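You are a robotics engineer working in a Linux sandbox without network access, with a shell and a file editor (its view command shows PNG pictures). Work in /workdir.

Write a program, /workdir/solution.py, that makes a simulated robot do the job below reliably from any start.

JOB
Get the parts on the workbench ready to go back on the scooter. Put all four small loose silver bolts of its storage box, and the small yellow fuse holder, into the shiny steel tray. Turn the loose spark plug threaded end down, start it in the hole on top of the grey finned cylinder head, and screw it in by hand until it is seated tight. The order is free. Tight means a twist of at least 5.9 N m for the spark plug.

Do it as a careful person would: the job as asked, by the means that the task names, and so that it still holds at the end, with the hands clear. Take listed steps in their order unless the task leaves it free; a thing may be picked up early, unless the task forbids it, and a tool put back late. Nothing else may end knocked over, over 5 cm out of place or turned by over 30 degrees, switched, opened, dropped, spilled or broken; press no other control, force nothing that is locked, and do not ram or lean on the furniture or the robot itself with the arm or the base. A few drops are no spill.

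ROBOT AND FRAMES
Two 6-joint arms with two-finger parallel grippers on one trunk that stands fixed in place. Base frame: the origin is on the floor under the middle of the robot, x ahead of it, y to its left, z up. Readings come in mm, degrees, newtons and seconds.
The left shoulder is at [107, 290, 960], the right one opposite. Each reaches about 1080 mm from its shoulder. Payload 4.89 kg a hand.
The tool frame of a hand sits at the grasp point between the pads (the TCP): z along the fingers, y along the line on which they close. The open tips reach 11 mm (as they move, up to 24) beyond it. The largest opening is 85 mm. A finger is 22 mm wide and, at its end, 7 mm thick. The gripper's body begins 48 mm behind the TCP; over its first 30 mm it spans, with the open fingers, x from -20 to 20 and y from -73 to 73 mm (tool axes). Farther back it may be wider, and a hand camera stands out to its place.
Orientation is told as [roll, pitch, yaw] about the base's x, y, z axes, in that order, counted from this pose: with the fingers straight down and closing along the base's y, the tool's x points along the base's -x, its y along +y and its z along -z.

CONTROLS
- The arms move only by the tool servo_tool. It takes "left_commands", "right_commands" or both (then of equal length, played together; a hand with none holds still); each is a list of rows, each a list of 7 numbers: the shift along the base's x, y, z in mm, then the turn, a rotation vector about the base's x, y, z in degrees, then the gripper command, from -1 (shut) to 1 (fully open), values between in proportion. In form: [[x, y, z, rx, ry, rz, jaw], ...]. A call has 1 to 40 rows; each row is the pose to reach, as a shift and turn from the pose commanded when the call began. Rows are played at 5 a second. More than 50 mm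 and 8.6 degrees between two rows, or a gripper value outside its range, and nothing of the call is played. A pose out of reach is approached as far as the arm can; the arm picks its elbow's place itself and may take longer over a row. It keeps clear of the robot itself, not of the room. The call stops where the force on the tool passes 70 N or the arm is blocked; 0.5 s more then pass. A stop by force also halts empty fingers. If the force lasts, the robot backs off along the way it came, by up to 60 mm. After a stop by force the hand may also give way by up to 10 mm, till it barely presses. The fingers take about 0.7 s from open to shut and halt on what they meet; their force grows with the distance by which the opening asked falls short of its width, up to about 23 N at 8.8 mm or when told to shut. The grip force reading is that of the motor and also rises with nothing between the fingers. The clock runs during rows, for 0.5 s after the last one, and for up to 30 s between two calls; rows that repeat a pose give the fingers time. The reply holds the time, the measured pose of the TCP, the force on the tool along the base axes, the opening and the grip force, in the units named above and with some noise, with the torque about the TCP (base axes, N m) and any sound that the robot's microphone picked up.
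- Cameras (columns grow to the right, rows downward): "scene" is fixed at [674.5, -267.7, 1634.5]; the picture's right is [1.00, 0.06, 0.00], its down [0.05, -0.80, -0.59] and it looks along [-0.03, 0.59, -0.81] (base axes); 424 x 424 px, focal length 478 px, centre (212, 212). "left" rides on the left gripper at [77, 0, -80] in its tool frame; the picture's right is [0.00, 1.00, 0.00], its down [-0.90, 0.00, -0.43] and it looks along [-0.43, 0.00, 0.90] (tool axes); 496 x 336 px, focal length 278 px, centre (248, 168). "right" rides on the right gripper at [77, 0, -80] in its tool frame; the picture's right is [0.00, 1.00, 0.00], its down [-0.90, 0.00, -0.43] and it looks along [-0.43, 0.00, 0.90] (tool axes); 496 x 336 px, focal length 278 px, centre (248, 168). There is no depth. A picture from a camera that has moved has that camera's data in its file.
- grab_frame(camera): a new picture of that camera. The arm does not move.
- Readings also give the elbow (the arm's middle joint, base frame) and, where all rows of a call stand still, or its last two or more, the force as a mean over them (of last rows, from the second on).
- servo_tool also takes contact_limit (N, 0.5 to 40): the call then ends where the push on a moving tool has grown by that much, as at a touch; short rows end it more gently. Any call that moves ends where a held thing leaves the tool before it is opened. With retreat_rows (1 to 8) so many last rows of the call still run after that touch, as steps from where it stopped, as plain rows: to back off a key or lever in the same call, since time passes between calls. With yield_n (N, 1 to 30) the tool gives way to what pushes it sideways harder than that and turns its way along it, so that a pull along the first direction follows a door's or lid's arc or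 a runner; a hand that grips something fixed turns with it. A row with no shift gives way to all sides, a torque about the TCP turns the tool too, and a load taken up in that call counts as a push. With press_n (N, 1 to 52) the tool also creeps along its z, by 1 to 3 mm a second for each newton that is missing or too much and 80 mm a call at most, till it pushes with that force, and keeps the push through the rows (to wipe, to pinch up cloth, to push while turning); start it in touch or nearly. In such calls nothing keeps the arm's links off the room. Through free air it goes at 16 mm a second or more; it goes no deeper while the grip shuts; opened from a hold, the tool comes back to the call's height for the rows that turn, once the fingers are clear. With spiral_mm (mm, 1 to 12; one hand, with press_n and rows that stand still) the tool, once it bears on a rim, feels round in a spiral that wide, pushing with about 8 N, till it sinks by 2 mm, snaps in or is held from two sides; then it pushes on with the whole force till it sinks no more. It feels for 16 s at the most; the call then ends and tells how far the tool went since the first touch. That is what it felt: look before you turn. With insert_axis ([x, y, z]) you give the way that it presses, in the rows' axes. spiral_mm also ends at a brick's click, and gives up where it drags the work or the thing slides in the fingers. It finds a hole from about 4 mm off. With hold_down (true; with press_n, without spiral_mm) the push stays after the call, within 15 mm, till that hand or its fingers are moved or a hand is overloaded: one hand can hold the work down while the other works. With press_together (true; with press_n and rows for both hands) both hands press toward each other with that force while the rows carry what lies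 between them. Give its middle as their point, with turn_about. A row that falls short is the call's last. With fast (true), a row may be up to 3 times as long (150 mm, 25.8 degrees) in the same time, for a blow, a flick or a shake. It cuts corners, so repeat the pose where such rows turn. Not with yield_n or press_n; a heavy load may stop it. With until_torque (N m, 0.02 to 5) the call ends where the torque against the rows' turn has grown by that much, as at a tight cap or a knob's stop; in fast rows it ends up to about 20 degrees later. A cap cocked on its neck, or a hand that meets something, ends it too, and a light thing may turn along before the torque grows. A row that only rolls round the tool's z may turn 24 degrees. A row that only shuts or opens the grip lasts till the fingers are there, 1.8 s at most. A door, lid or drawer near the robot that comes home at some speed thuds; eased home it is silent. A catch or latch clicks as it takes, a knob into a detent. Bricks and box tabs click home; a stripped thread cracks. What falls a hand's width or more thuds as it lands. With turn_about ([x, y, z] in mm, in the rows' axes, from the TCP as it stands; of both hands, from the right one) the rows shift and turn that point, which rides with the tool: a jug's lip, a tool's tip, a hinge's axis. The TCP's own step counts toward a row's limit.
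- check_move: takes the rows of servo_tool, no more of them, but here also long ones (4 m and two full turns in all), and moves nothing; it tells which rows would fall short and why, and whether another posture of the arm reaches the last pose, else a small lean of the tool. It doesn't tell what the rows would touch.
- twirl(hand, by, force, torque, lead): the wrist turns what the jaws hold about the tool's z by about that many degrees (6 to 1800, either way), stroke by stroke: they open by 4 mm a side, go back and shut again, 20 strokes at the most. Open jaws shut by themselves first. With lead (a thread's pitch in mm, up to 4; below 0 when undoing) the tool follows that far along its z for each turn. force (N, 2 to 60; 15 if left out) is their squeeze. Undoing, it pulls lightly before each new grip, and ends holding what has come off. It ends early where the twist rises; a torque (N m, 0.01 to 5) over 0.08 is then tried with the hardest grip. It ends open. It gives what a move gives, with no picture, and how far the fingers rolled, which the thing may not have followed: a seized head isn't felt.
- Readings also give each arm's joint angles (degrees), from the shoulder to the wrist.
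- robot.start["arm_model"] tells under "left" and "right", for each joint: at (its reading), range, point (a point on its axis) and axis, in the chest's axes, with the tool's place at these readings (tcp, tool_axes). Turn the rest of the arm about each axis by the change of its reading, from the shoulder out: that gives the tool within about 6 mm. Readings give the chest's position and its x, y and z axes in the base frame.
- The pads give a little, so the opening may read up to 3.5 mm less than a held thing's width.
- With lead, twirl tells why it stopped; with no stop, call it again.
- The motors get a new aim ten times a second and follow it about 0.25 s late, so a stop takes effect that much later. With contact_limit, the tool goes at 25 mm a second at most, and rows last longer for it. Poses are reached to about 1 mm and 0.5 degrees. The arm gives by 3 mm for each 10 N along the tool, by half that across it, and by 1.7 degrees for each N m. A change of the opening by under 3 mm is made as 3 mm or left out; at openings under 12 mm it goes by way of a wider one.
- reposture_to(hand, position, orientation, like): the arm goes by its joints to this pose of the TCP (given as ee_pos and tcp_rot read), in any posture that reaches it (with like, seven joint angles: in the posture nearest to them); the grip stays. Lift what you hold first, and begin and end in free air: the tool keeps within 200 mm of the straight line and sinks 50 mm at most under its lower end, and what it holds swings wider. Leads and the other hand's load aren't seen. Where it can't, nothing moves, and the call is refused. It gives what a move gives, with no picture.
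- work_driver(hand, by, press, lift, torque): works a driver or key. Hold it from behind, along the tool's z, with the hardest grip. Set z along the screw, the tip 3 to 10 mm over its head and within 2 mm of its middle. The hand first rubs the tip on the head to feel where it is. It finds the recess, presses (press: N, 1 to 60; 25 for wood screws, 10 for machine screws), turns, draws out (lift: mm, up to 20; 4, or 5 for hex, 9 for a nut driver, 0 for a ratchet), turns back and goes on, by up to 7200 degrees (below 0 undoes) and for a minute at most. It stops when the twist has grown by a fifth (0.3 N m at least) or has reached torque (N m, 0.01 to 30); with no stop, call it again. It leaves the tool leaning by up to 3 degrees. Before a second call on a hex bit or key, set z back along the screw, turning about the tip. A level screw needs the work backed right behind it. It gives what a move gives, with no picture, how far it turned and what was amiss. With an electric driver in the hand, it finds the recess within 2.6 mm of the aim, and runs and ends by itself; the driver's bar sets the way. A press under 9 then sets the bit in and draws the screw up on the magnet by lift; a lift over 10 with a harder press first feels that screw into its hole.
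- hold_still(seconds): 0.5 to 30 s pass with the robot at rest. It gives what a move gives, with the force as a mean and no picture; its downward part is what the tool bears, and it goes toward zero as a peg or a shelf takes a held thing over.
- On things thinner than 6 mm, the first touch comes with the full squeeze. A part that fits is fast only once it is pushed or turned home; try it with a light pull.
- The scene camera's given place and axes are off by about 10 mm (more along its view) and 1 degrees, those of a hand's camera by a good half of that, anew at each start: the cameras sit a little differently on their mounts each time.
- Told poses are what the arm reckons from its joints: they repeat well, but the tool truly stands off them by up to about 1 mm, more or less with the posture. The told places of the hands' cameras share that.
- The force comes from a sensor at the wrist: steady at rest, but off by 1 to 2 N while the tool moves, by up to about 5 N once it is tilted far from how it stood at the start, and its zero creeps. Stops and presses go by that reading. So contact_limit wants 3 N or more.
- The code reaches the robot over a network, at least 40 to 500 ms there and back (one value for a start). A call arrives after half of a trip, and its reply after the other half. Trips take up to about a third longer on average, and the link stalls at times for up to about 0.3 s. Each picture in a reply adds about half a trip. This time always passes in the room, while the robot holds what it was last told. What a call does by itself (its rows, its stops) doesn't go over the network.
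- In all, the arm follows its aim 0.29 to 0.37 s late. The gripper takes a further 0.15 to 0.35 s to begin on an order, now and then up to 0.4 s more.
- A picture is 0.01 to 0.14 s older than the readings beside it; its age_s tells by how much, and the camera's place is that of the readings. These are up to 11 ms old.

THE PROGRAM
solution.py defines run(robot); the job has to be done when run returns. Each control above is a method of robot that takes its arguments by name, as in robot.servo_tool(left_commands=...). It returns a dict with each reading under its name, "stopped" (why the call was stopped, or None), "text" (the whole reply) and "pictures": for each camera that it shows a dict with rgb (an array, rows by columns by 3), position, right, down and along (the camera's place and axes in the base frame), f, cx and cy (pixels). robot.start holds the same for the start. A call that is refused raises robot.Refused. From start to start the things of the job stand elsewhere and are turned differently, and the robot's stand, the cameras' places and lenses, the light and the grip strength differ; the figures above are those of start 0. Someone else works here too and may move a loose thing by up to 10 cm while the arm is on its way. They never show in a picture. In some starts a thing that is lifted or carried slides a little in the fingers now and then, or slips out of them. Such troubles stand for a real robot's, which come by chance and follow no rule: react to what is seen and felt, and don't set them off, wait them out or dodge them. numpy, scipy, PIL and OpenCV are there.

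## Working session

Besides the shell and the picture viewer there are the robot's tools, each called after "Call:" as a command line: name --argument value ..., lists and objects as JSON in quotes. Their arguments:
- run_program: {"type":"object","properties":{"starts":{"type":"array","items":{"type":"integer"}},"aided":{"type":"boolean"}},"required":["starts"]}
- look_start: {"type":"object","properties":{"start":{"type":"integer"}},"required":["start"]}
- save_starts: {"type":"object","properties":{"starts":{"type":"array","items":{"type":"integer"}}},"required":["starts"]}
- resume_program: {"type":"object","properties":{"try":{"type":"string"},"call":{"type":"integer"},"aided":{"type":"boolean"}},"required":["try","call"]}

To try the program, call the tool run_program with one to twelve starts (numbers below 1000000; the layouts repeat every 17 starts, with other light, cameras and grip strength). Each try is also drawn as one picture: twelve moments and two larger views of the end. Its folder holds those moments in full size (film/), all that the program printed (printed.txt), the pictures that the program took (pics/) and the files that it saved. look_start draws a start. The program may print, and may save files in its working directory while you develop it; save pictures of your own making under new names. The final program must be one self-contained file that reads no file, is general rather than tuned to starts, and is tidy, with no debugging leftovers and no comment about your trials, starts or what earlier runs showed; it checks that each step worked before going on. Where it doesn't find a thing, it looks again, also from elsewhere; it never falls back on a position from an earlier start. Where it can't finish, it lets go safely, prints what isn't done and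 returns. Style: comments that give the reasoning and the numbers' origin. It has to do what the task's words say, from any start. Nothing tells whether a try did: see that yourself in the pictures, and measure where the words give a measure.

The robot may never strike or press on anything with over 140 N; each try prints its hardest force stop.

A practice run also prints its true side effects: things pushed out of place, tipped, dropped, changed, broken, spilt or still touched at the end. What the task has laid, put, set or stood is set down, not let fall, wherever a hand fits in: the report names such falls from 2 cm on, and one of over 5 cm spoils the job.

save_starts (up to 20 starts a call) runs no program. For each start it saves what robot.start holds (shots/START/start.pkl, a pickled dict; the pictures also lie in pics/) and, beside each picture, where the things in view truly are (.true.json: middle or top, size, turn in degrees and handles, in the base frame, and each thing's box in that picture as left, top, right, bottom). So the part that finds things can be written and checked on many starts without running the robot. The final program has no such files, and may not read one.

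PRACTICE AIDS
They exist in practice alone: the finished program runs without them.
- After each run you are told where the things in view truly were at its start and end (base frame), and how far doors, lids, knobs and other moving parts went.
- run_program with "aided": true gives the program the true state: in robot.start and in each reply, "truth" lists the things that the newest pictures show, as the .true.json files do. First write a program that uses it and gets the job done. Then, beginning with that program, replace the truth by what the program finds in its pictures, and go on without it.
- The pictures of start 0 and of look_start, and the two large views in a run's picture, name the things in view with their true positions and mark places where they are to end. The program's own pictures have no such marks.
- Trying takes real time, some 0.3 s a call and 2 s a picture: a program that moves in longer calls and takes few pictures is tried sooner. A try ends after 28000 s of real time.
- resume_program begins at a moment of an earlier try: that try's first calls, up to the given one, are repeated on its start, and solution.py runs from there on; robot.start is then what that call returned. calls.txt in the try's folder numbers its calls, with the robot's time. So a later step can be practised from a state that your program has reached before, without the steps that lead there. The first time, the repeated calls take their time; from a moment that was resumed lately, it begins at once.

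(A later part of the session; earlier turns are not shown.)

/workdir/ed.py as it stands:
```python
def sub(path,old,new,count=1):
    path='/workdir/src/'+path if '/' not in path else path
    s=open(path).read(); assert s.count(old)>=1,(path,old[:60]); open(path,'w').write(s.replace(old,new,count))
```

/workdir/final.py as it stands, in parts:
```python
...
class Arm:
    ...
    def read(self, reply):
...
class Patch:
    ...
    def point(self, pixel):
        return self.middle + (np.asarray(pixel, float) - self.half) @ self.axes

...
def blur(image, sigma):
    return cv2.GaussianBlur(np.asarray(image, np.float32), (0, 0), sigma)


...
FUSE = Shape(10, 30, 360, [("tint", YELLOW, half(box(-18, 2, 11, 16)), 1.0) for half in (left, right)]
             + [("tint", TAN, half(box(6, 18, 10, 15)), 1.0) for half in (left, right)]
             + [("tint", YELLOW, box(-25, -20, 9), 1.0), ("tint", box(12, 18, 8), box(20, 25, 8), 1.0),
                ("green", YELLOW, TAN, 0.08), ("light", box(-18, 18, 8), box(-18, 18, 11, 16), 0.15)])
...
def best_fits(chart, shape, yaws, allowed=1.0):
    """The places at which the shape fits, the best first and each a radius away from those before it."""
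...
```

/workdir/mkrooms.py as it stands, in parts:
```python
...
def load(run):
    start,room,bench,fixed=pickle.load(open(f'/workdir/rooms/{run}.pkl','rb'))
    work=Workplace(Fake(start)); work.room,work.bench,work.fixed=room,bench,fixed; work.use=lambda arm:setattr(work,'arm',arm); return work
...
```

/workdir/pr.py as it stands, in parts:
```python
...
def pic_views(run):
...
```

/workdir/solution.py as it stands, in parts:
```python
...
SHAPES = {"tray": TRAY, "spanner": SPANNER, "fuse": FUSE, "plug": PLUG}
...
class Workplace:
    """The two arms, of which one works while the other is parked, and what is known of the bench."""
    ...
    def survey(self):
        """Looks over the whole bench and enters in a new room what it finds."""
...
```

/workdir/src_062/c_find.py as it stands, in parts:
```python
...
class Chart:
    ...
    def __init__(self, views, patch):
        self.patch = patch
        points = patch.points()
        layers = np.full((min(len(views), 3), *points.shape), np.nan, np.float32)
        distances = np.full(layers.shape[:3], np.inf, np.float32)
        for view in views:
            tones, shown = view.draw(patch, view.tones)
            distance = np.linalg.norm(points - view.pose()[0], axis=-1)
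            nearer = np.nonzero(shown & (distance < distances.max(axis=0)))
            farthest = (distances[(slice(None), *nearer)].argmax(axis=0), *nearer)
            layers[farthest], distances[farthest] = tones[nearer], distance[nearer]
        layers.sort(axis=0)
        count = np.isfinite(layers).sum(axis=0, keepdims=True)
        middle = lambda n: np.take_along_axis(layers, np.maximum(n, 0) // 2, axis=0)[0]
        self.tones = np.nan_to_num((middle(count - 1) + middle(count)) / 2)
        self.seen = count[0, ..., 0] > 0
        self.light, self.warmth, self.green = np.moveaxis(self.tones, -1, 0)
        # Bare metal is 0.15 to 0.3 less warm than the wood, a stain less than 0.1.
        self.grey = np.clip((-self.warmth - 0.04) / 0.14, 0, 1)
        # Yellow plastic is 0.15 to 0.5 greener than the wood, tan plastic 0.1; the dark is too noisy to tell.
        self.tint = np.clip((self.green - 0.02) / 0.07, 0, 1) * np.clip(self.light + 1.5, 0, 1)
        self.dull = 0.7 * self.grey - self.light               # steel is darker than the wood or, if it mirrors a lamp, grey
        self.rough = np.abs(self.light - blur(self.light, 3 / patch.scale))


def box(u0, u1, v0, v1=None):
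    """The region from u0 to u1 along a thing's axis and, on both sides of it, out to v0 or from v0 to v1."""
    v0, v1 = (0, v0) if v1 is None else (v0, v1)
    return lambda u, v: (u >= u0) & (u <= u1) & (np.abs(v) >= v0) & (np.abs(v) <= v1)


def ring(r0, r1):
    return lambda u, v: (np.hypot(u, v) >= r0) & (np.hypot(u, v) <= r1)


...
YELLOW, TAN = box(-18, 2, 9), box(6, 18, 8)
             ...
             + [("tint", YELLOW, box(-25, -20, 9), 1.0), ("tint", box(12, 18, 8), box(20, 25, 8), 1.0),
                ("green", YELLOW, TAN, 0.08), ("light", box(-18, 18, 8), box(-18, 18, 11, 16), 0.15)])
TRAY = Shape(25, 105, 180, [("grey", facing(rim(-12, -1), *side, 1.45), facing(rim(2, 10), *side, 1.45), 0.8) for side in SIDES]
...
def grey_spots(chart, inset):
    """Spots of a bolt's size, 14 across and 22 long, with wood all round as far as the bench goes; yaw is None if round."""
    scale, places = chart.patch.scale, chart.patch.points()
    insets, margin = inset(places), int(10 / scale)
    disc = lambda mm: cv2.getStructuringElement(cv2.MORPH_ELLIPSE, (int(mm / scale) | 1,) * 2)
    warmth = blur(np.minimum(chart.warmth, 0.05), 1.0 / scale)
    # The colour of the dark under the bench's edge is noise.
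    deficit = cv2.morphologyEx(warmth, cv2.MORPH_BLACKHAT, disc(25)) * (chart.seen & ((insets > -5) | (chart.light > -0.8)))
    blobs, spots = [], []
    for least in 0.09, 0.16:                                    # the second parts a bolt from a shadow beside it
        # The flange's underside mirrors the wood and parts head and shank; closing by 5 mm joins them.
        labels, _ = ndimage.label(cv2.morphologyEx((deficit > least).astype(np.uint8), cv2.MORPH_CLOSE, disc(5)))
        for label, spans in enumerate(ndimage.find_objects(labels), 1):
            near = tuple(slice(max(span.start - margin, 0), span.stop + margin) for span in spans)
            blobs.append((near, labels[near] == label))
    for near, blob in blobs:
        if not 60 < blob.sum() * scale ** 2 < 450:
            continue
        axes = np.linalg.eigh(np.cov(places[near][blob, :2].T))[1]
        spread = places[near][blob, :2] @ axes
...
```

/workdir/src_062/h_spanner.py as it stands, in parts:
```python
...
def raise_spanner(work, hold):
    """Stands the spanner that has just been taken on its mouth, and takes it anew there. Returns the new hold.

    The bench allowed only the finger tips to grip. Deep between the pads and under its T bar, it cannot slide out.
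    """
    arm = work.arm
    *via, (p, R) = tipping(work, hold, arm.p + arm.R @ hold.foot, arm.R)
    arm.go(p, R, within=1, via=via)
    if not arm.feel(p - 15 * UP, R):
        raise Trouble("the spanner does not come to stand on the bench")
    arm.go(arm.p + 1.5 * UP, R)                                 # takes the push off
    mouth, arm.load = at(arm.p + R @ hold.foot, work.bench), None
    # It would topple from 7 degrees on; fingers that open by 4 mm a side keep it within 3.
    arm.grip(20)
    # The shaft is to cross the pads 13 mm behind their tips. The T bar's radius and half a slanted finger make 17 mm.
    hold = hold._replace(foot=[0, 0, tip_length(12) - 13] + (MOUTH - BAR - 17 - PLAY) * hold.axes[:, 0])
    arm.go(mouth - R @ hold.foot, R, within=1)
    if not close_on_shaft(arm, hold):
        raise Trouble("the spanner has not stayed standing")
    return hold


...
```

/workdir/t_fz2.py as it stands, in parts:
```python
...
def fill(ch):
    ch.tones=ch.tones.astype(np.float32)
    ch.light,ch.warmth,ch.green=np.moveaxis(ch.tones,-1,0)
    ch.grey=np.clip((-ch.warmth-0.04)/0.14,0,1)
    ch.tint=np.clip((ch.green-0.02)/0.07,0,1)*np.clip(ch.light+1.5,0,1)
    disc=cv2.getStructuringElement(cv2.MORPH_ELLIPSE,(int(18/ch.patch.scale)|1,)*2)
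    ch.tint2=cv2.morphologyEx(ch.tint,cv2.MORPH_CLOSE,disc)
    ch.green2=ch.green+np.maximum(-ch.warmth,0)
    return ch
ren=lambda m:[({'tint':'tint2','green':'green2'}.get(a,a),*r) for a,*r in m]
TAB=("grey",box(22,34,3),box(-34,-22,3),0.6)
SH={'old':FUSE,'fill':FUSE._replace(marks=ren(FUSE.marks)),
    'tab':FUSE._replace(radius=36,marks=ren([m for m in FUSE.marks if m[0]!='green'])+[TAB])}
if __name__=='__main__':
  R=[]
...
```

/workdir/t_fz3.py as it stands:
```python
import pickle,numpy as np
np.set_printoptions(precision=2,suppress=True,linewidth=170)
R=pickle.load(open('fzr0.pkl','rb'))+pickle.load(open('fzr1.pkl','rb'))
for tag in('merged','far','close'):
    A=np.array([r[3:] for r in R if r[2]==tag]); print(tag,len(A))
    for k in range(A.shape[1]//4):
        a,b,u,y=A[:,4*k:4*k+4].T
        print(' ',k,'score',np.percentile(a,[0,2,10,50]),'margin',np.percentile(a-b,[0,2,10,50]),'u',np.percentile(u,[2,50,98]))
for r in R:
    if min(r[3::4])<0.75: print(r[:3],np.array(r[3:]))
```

```bash
cd /workdir && python - <<'E'
s=open('t_fz2.py').read()
s=s.replace("ch.tint2=cv2.morphologyEx(ch.tint,cv2.MORPH_CLOSE,disc)","ch.tint2=np.maximum(ch.tint,cv2.morphologyEx(ch.tint,cv2.MORPH_CLOSE,disc)*ch.grey)")
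s=s.replace(""",
    'tab':FUSE._replace(radius=36,marks=ren([m for m in FUSE.marks if m[0]!='green'])+[TAB])}""","}")
open('t_fz2.py','w').write(s)
E
cat > t_fz4.py <<'E'
from t_fz2 import *
for p in sorted(glob.glob('fz/*.pkl'))[int(sys.argv[1])::4]:
    P,yaw,out,big=pickle.load(open(p,'rb')); fill(big); row=[]
    for n,s in SH.items():
        F=list(islice(best_fits(big,s,np.arange(0,360,15)),3))
        t=[f for f in F if np.linalg.norm(f.point-P)<20]; o=[f for f in F if np.linalg.norm(f.point-P)>=20]
        row.append(f"{n} true {t[0].score if t else 0:.2f} false {o[0].score:.2f} {o[0].point[:2].round()}")
    print(p[3:-4],*row,flush=True)
E
time (OMP_NUM_THREADS=1 python t_fz2.py 0 & OMP_NUM_THREADS=1 python t_fz2.py 1; wait); python t_fz3.py | head -9;  python t_fz3.py | grep -E "605|start87|513"; time (OMP_NUM_THREADS=1 python t_fz4.py 0 > s0.out & OMP_NUM_THREADS=1 python t_fz4.py 2 > s1.out; wait); cat s0.out s1.out
```

```text
merged 75
  0 score [0.   0.73 0.92 0.98] margin [-0.52  0.04  0.28  0.35] u [-1.01  0.91  4.28]
  1 score [0.9  0.91 0.93 0.99] margin [0.12 0.25 0.28 0.35] u [-1.01  0.81  2.12]
far 333
  0 score [0.   0.44 0.76 0.94] margin [-0.62 -0.15  0.24  0.33] u [-1.99  0.92  5.09]
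  1 score [0.62 0.69 0.79 0.94] margin [-0.01  0.17  0.25  0.33] u [-1.98  0.86  3.94]
close 19
  0 score [0.79 0.8  0.94 1.02] margin [0.38 0.38 0.39 0.44] u [-1.    2.07  4.52]
  1 score [0.79 0.8  0.94 1.02] margin [0.37 0.37 0.38 0.41] u [-1.    2.07  4.52]
['049_start87', 0, 'merged'] [ 0.58  0.74  5.8  -3.    1.03  0.79  1.93  0.  ]
['049_start87', 1, 'far'] [  0.     0.62 -28.28  -6.     1.01   0.84   2.9    0.  ]
['049_start87', 2, 'far'] [ 0.64  0.82  5.8  -3.    1.05  0.78  2.9   0.  ]
['049_start87', 4, 'far'] [0.7  0.71 4.57 6.   0.96 0.66 4.12 0.  ]
['049_start87', 5, 'far'] [ 0.72  0.5  -0.26 -6.    0.72  0.5  -0.26 -6.  ]
['062_start605', 0, 'merged'] [ 0.    0.52 13.69 -6.    0.92  0.8   0.34  0.  ]
['062_start605', 1, 'far'] [ 0.    0.54 13.69 -6.    0.95  0.85  1.2   0.  ]
['062_start605', 2, 'far'] [ 0.    0.52 13.69 -6.    0.89  0.83 -0.52  0.  ]
['062_start605', 3, 'far'] [ 0.    0.45 13.69 -6.    0.73  0.74  0.    0.  ]
['062_start605', 4, 'far'] [ 0.16  0.46  7.72 -6.    0.88  0.7   0.86  0.  ]
['060_start513', 1, 'far'] [ 0.57  0.28 -1.17 -6.    0.73  0.44  1.06 -3.  ]
['060_start513', 2, 'far'] [ 0.39  0.38  2.51 -6.    0.67  0.67  1.98  0.  ]
['060_start513', 3, 'far'] [ 0.52  0.52  3.43 -6.    0.77  0.59  2.76  6.  ]
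045_start42 old true 1.02 false 0.19 [956. 318.] fill true 1.02 false 0.19 [956. 318.]
045_start50 old true 0.94 false 0.06 [950. 320.] fill true 0.94 false 0.06 [950. 320.]
046_start55 old true 0.94 false 0.03 [ 942. -615.] fill true 0.93 false 0.03 [ 942. -615.]
046_start60 old true 1.03 false 0.49 [1072. -566.] fill true 1.03 false 0.61 [1068. -566.]
047_start54 old true 1.01 false 0.04 [734. 350.] fill true 1.01 false 0.04 [734. 350.]
047_start65 old true 0.96 false 0.36 [ 984. -291.] fill true 0.96 false 0.36 [ 984. -291.]
047_start69 old true 0.99 false 0.29 [1084. -585.] fill true 0.99 false 0.29 [1084. -585.]
048_start73 old true 0.93 false 0.37 [1086. -564.] fill true 0.93 false 0.37 [1086. -564.]
048_start77 old true 1.03 false 0.65 [1074. -566.] fill true 1.03 false 0.64 [1074. -566.]
048_start81 old true 0.93 false 0.49 [1082. -588.] fill true 0.93 false 0.49 [1082. -588.]
049_start85 old true 0.92 false 0.19 [1088.  -32.] fill true 0.92 false 0.18 [1088.  -32.]
049_start89 old true 0.95 false 0.03 [ 942. -616.] fill true 0.95 false 0.03 [1084. -542.]
049_start93 old true 0.99 false 0.04 [356. 576.] fill true 1.00 false 0.03 [ 950. -640.]
050_start102 old true 0.92 false 0.44 [1085. -567.] fill true 0.92 false 0.59 [1086. -567.]
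050_start106 old true 0.96 false 0.02 [ 942. -616.] fill true 0.96 false 0.02 [ 942. -616.]
050_start98 old true 0.96 false 0.41 [347. 566.] fill true 0.96 false 0.42 [347. 566.]
060_start514 old true 0.90 false 0.04 [632. 398.] fill true 0.90 false 0.05 [634. 398.]
060_start526 old true 0.92 false 0.04 [581. 350.] fill true 0.92 false 0.04 [581. 350.]
060_start543 old true 0.97 false 0.03 [941. 322.] fill true 0.97 false 0.03 [941. 322.]
045_start47 old true 0.94 false 0.45 [1030. -604.] fill true 0.94 false 0.45 [1030. -604.]
046_start52 old true 1.04 false 0.34 [1038. -630.] fill true 1.04 false 0.34 [1038. -630.]
046_start58 old true 0.97 false 0.31 [ 851. -628.] fill true 0.97 false 0.34 [ 851. -628.]
046_start62 old true 0.94 false 0.37 [335. 568.] fill true 0.94 false 0.37 [335. 568.]
047_start63 old true 1.00 false 0.05 [1044.  148.] fill true 1.00 false 0.06 [1060.  156.]
047_start67 old true 0.95 false 0.04 [785. 350.] fill true 0.95 false 0.04 [785. 350.]
048_start71 old true 0.95 false 0.04 [678. 348.] fill true 0.95 false 0.04 [1055.  321.]
048_start75 old true 0.96 false 0.34 [ 852. -628.] fill true 0.96 false 0.35 [ 851. -628.]
048_start79 old true 0.96 false 0.37 [350. 562.] fill true 0.96 false 0.38 [350. 562.]
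049_start83 old true 0.98 false 0.47 [1072. -498.] fill true 0.98 false 0.43 [1084. -424.]
049_start87 old true 0.72 false 0.03 [ 941. -616.] fill true 1.03 false 0.04 [665. 554.]
049_start91 old true 1.03 false 0.54 [1074. -566.] fill true 1.03 false 0.65 [1072. -564.]
050_start100 old true 1.00 false 0.29 [1067. -430.] fill true 1.03 false 0.29 [1067. -430.]
050_start104 old true 1.01 false 0.02 [ 942. -616.] fill true 1.05 false 0.03 [694.  57.]
050_start96 old true 0.91 false 0.19 [353. 566.] fill true 0.91 false 0.20 [352. 567.]
060_start512 old true 0.99 false 0.07 [1055.  370.] fill true 0.99 false 0.07 [1055.  370.]
060_start516 old true 0.98 false 0.46 [1000. -536.] fill true 0.98 false 0.46 [1000. -536.]
060_start533 old true 0.98 false 0.50 [1076. -556.] fill true 0.98 false 0.48 [1076. -556.]
062_start605 old true 0.51 false 0.05 [671. 350.] fill true 0.93 false 0.05 [671. 350.]
real	0m59.667s
user	1m55.808s
sys	0m0.435s

real	4m45.560s
user	9m17.208s
sys	0m1.096s
```

```bash
cd /workdir && python - <<'E'
from ed import sub
f='src/c_find.py'
sub(f,'''        # Yellow plastic is 0.15 to 0.5 greener than the wood, tan plastic 0.1; the dark is too noisy to tell.
        self.tint = np.clip((self.green - 0.02) / 0.07, 0, 1) * np.clip(self.light + 1.5, 0, 1)
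''','''        self.gaudy = self.green + np.maximum(-self.warmth, 0)  # yellow plastic is greener than tan or, in glare, whiter
''')
sub(f,'''        self.rough = np.abs(self.light - blur(self.light, 3 / patch.scale))
''','''        self.rough = np.abs(self.light - blur(self.light, 3 / patch.scale))

    def disc(self, mm):
        return cv2.getStructuringElement(cv2.MORPH_ELLIPSE, (int(mm / self.patch.scale) | 1,) * 2)

    @cached_property
    def tint(self):
        """Yellow plastic is 0.15 to 0.5 greener than the wood, tan plastic 0.1; the dark is too noisy to tell."""
        tint = np.clip((self.green - 0.02) / 0.07, 0, 1) * np.clip(self.light + 1.5, 0, 1)
        # Glare washes the fuse holder's top, 18 mm wide, out to white, but leaves its edge tinted.
        return np.maximum(tint, cv2.morphologyEx(tint, cv2.MORPH_CLOSE, self.disc(18)) * self.grey)
''')
sub(f,'("green", YELLOW, TAN, 0.08)','("gaudy", YELLOW, TAN, 0.08)')
sub(f,'''    disc = lambda mm: cv2.getStructuringElement(cv2.MORPH_ELLIPSE, (int(mm / scale) | 1,) * 2)
''','')
sub(f,'''    deficit = cv2.morphologyEx(warmth, cv2.MORPH_BLACKHAT, disc(25)) * (chart.seen & ((insets > -5) | (chart.light > -0.8)))
''','''    usable = chart.seen & ((insets > -5) | (chart.light > -0.8))
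    deficit = cv2.morphologyEx(warmth, cv2.MORPH_BLACKHAT, chart.disc(25)) * usable
''')
sub(f,'cv2.MORPH_CLOSE, disc(5))','cv2.MORPH_CLOSE, chart.disc(5))')
E
python t_605.py; python - <<'E'
import glob,re,numpy as np
S={}
for p in glob.glob('/workdir/runs/0[456]*/log.txt'):
    if int(p.split('/')[-2][:3])<46: continue
    for l in open(p):
        if ' survey ' in l:
            for k,s in re.findall(r'\((\w+), F\(([\d.]+)',l): S.setdefault(k,[]).append(float(s))
            break
for k,v in S.items(): print(k,len(v),np.percentile(v,[0,2,10,50]).round(2))
S={}
for p in glob.glob('/workdir/runs/0[456]*/log.txt'):
    if int(p.split('/')[-2][:3])<46: continue
    for l in open(p):
        m=re.search(r'examine (\w+) .*-> F\(([\d.]+)',l)
        if m: S.setdefault(m[1],[]).append(float(m[2]))
for k,v in S.items(): print('close',k,len(v),np.percentile(v,[0,2,10,50]).round(2))
E
```

```text
799.60302745941 [22, 22, 22, 22, 22] [array([0.  , 0.51, 0.05], dtype=float32), array([0.  , 0.53, 0.05], dtype=float32)]
Found(score=0.9424037840921627, point=array([549.5,  65. , 809.6]), yaw=302.0) bulky False carved 24.0
Found(score=0.8953724945556626, point=array([549.5,  65. , 809.6]), yaw=302.0) bulky False carved 32.0
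Found(score=1.0062420109394163, point=array([549.5,  65.5, 809.6]), yaw=301.0) bulky False carved 24.0
Found(score=0.9163831602154312, point=array([550.5,  65. , 809.6]), yaw=303.0) bulky False carved 24.0
Found(score=0.9705348393408055, point=array([549.5,  65. , 809.6]), yaw=301.0) bulky False carved 24.0
```

View /workdir/runs/062_start602/film.png

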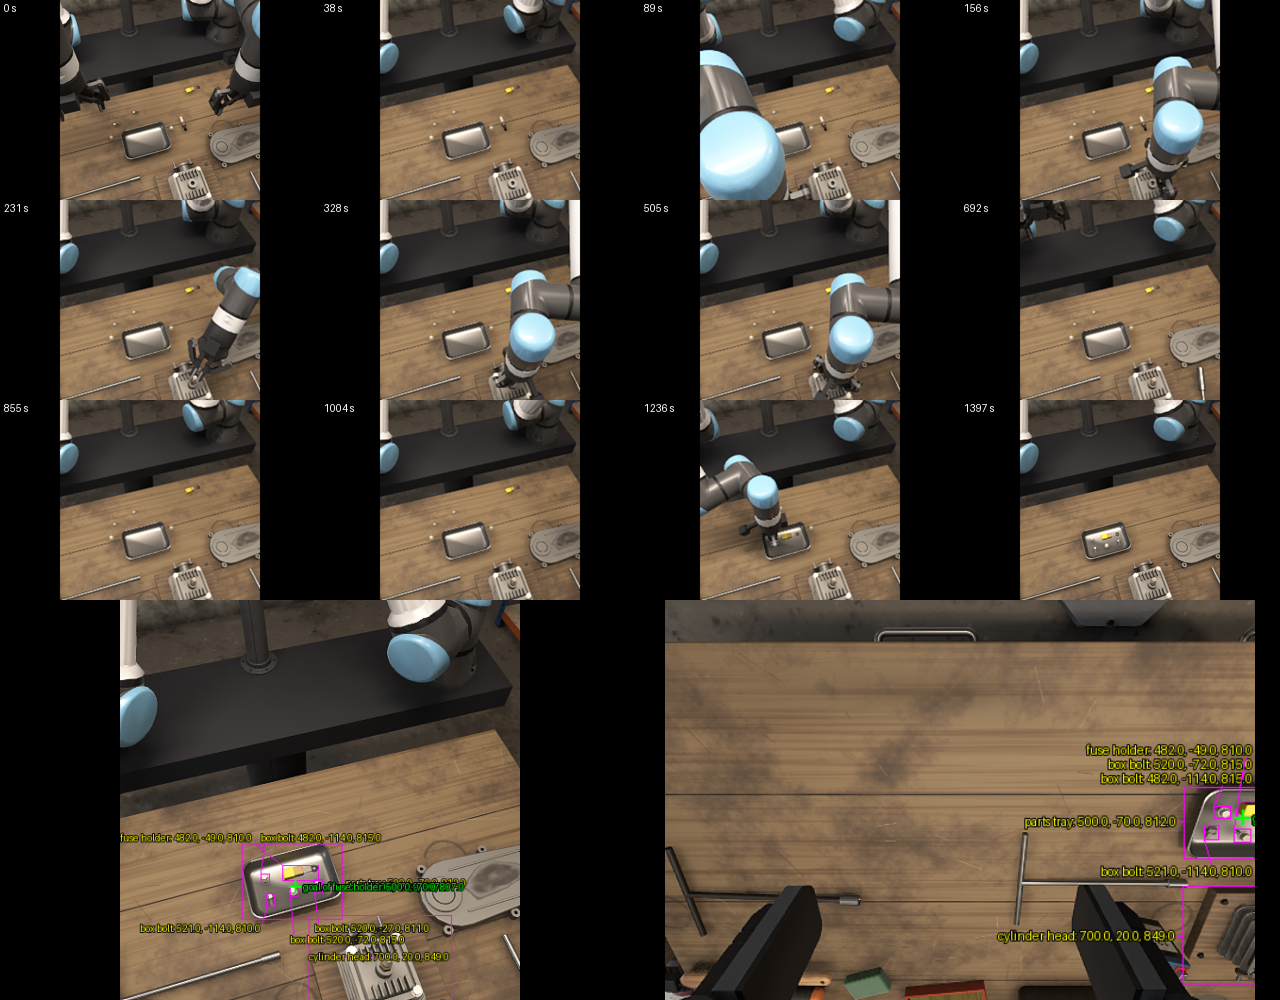

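```bash
cd /workdir && cat lg.sh; grep -m1 survey runs/060_start512/log.txt | cut -c1-400; grep -m2 examine runs/060_start512/log.txt | cut -c1-300; for r in runs/04[6-9]_* runs/050_* runs/060_*; do [ -f $r/log.txt ] && ./lg.sh $(basename $r) 2000 | sed "s|^|$(basename $r) |"; done > all_logs.txt; python - <<'E'
import re,numpy as np
S={};C={};seen=set()
for l in open('/workdir/all_logs.txt'):
    run=l.split()[0]
    if ' survey ' in l and run not in seen:
        seen.add(run)
        for k,s in re.findall(r'\((\w+), F\(([\d.]+)',l): S.setdefault(k,[]).append(float(s))
    m=re.search(r'examine (\w+) .*-> F\(([\d.]+)',l)
    if m: C.setdefault(m[1],[]).append(float(m[2]))
print(len(seen))
for k,v in S.items(): print(k,len(v),np.percentile(v,[0,2,10,50]).round(2))
for k,v in C.items(): print('close',k,len(v),np.percentile(v,[0,2,10,50]).round(2))
E
```

```text
#!/bin/bash
# short log of a run
grep -v "stopped: stopped\|PRINT\|let_go\| stow .*-> None\|examine  tray" /workdir/runs/$1*/log.txt | sed -e "s/'//g" -e 's/  */ /g' -e 's/ \[[0-9]*s\]$//' | awk '{ if ($3=="survey") print substr($0,1,'${2:-520}'); else print substr($0,1,200)}'
  94.5 #71 survey 800.2086766008829 [('head', 'F(1.09 [750.  -30.5 898.2] 0)'), ('tray', 'F(1.06 [ 550.  -120.5  825.2] 90)'), ('spanner', 'F(1.20 [841.  256.5 811.2] 90)'), ('fuse', 'F(1.01 [347.5  95.  810.2] 346)'), ('plug', 'F(1.16 [518.5  29.5 809.2] 1)'), ('bolt', 'F(0.86 [533.2  60.6 809.2] None)'), ('bolt', 'F(0.90 [ 419.7 -128.3  809.2] 90)'), ('bolt', 'F(0.79 [522.3 238.8 809.2] None)'),
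 153.4 #90 examine  plug F(1.16 [518.5  29.5 809.2] 1) -> F(1.20 [517.5  30.  809.2] 1) [4s]
 507.0 #266 examine  spanner F(1.20 [841.  256.5 811.2] 90) -> F(1.15 [841.  257.5 811.2] 90) [6s]
68
head 68 [0.92 0.94 1.01 1.08]
tray 68 [0.91 0.92 0.96 1.02]
spanner 68 [1.16 1.17 1.18 1.2 ]
fuse 68 [0.75 0.9  0.93 0.99]
plug 68 [1.   1.02 1.05 1.12]
bolt 273 [0.6  0.75 0.79 0.88]
close plug 100 [0.86 1.1  1.14 1.21]
close spanner 73 [1.04 1.06 1.11 1.16]
close fuse 80 [0.95 0.98 1.01 1.04]
close bolt 283 [1. 1. 1. 1.]
```

```bash
cd /workdir && python - <<'E'
from ed import sub
sub('src/h_spanner.py',"Deep between the pads and under its T bar, it cannot slide out.","Deep between the pads and under its T bar, it has room to slide.")
E
python build.py && cat > tidy.py <<'E'
import ast,re,builtins
s=open('solution.py').read()
t=ast.parse(s)
print(len(s.splitlines()),'lines; longest',max(map(len,s.splitlines())))
names=[n.id for n in ast.walk(t) if isinstance(n,ast.Name) and isinstance(n.ctx,ast.Load)]+[n.attr for n in ast.walk(t) if isinstance(n,ast.Attribute) and isinstance(n.ctx,ast.Load)]
defs=[n.name for n in ast.walk(t) if isinstance(n,(ast.FunctionDef,ast.ClassDef))]+[n.id for n in ast.walk(t) if isinstance(n,ast.Name) and isinstance(n.ctx,ast.Store)]+[n.attr for n in ast.walk(t) if isinstance(n,ast.Attribute) and isinstance(n.ctx,ast.Store)]
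for n in ast.walk(t):
    if isinstance(n,(ast.Import,ast.ImportFrom)): defs+=[a.asname or a.name for a in n.names]
print('unused',sorted({d for d in defs if d not in names}))
args=[a.arg for n in ast.walk(t) if isinstance(n,ast.arguments) for a in n.args+n.kwonlyargs+[x for x in (n.vararg,n.kwarg) if x]]+[n.name for n in ast.walk(t) if isinstance(n,ast.ExceptHandler)]
print('undefined',sorted({n.id for n in ast.walk(t) if isinstance(n,ast.Name) and isinstance(n.ctx,ast.Load)}-set(defs)-set(args)-set(dir(builtins))))
print([l for l in s.splitlines() if re.search(r'truth|open\(|trial|earlier run|debug|TODO',l)])
E
python tidy.py; diff solution_062.py solution.py; cat > t_sv.py <<'E'
"""the whole survey of the built program, on a run's first sweep"""
import importlib.util,time
from pr import *
V,S,b,m=pic_views(sys.argv[1])
class A:
    def __init__(s,y): s.chain=type('C',(),{'base':np.array([107,y,960.])})
w=Workplace.__new__(Workplace); w.arms=[A(290),A(-290)]; w.room=w.first_room=None; w.bench,w.marks=b,m; w.fixed={}; w.sought=dict(SHAPES); w.missed={}
w.park=lambda a:None; w.sweep=lambda:S[0]
t=time.time(); w.survey(); print(time.time()-t)
for k,f in w.room.things: print(k,round(f.score,2),f.point,f.yaw)
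E
python t_sv.py 062_start605
```

```text
1781 lines; longest 130
unused ['_', '__init__', 'dull', 'gaudy', 'run']
undefined []
[]
456,457c456
<         # Yellow plastic is 0.15 to 0.5 greener than the wood, tan plastic 0.1; the dark is too noisy to tell.
<         self.tint = np.clip((self.green - 0.02) / 0.07, 0, 1) * np.clip(self.light + 1.5, 0, 1)
---
>         self.gaudy = self.green + np.maximum(-self.warmth, 0)  # yellow plastic is greener than tan or, in glare, whiter
460a460,469
>     def disc(self, mm):
>         return cv2.getStructuringElement(cv2.MORPH_ELLIPSE, (int(mm / self.patch.scale) | 1,) * 2)
> 
>     @cached_property
>     def tint(self):
>         """Yellow plastic is 0.15 to 0.5 greener than the wood, tan plastic 0.1; the dark is too noisy to tell."""
>         tint = np.clip((self.green - 0.02) / 0.07, 0, 1) * np.clip(self.light + 1.5, 0, 1)
>         # Glare washes the fuse holder's top, 18 mm wide, out to white, but leaves its edge tinted.
>         return np.maximum(tint, cv2.morphologyEx(tint, cv2.MORPH_CLOSE, self.disc(18)) * self.grey)
> 
523c532
<                 ("green", YELLOW, TAN, 0.08), ("light", box(-18, 18, 8), box(-18, 18, 11, 16), 0.15)])
---
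>                 ("gaudy", YELLOW, TAN, 0.08), ("light", box(-18, 18, 8), box(-18, 18, 11, 16), 0.15)])
593d601
<     disc = lambda mm: cv2.getStructuringElement(cv2.MORPH_ELLIPSE, (int(mm / scale) | 1,) * 2)
596c604,605
<     deficit = cv2.morphologyEx(warmth, cv2.MORPH_BLACKHAT, disc(25)) * (chart.seen & ((insets > -5) | (chart.light > -0.8)))
---
>     usable = chart.seen & ((insets > -5) | (chart.light > -0.8))
>     deficit = cv2.morphologyEx(warmth, cv2.MORPH_BLACKHAT, chart.disc(25)) * usable
600c609
<         labels, _ = ndimage.label(cv2.morphologyEx((deficit > least).astype(np.uint8), cv2.MORPH_CLOSE, disc(5)))
---
>         labels, _ = ndimage.label(cv2.morphologyEx((deficit > least).astype(np.uint8), cv2.MORPH_CLOSE, chart.disc(5)))
1555c1564
<     The bench allowed only the finger tips to grip. Deep between the pads and under its T bar, it cannot slide out.
---
>     The bench allowed only the finger tips to grip. Deep between the pads and under its T bar, it has room to slide.
72.73566269874573
head 1.1 [799.5 -80.5 897.6] 0.4
tray 1.1 [ 599.  -116.   824.6] 167.2
spanner 1.18 [888.  207.  810.6] 89.2
fuse 0.94 [549.5  65.  809.6] 302.0
plug 1.14 [566.  -20.5 808.6] -1.0
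bolt 0.89 [ 469.07 -178.37  808.6 ] 88.74341006599731
bolt 0.81 [483.95 211.13 808.6 ] None
bolt 0.87 [ 499.66 -258.8   808.6 ] 89.58693685916599
bolt 0.88 [484.59  11.13 808.6 ] None
```

Call:
run_program --starts '[605]' --aided false

```text
start 605: the program ran to its end; ended at 980 s after 521 calls; force stops 0; side effects: none; picture: runs/063_start605/film.png
truly, at the start (base frame, mm): box bolt middle [500.0, -257.0, 807.0], turned -93.0 degrees; parts tray middle [600.0, -115.0, 812.0], turned 167.0 degrees; box bolt middle [470.0, -177.0, 807.0], turned -96.0 degrees; box bolt middle [486.0, 14.0, 811.0], turned 101.0 degrees; box bolt middle [485.0, 210.0, 811.0], turned 83.0 degrees; fuse holder middle [559.0, 51.0, 806.0], turned -59.0 degrees; cylinder head middle [800.0, -80.0, 849.0], turned -90.0 degrees; 8 mm T-wrench middle [715.0, -352.0, 806.0], turned 0.0 degrees; scooter battery middle [820.0, -300.0, 850.0], turned -15.0 degrees; drive case cover middle [700.0, 169.0, 813.0], turned -90.0 degrees; spark plug middle [566.0, -20.0, 808.0], turned -90.0 degrees
truly, at the end (base frame, mm): box bolt middle [562.0, -88.0, 811.0], turned 169.0 degrees; parts tray middle [600.0, -115.0, 812.0], turned 167.0 degrees; box bolt middle [638.0, -141.0, 811.0], turned 168.0 degrees; box bolt middle [643.0, -109.0, 815.0], turned 132.0 degrees; box bolt middle [603.0, -97.0, 815.0], turned 5.0 degrees; fuse holder middle [575.0, -128.0, 810.0], turned -12.0 degrees; cylinder head middle [800.0, -80.0, 849.0], turned -90.0 degrees
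truly, parts that move: left bench drawer slides from 0 (shut) to 340 (open) mm: 0 at the start, 0 to 0 on the way, 0 at the end; right bench drawer slides from 0 (shut) to 340 (open) mm: 0 at the start, 0 to 0 on the way, 0 at the end
The plug is tight with 7.7 N m; the last degrees were turned with the plug spanner.
The job is done.
```

```bash
cd /workdir && rm -rf src_063; cp -r src src_063; cp solution.py solution_063.py
```

```text
(no output)
```

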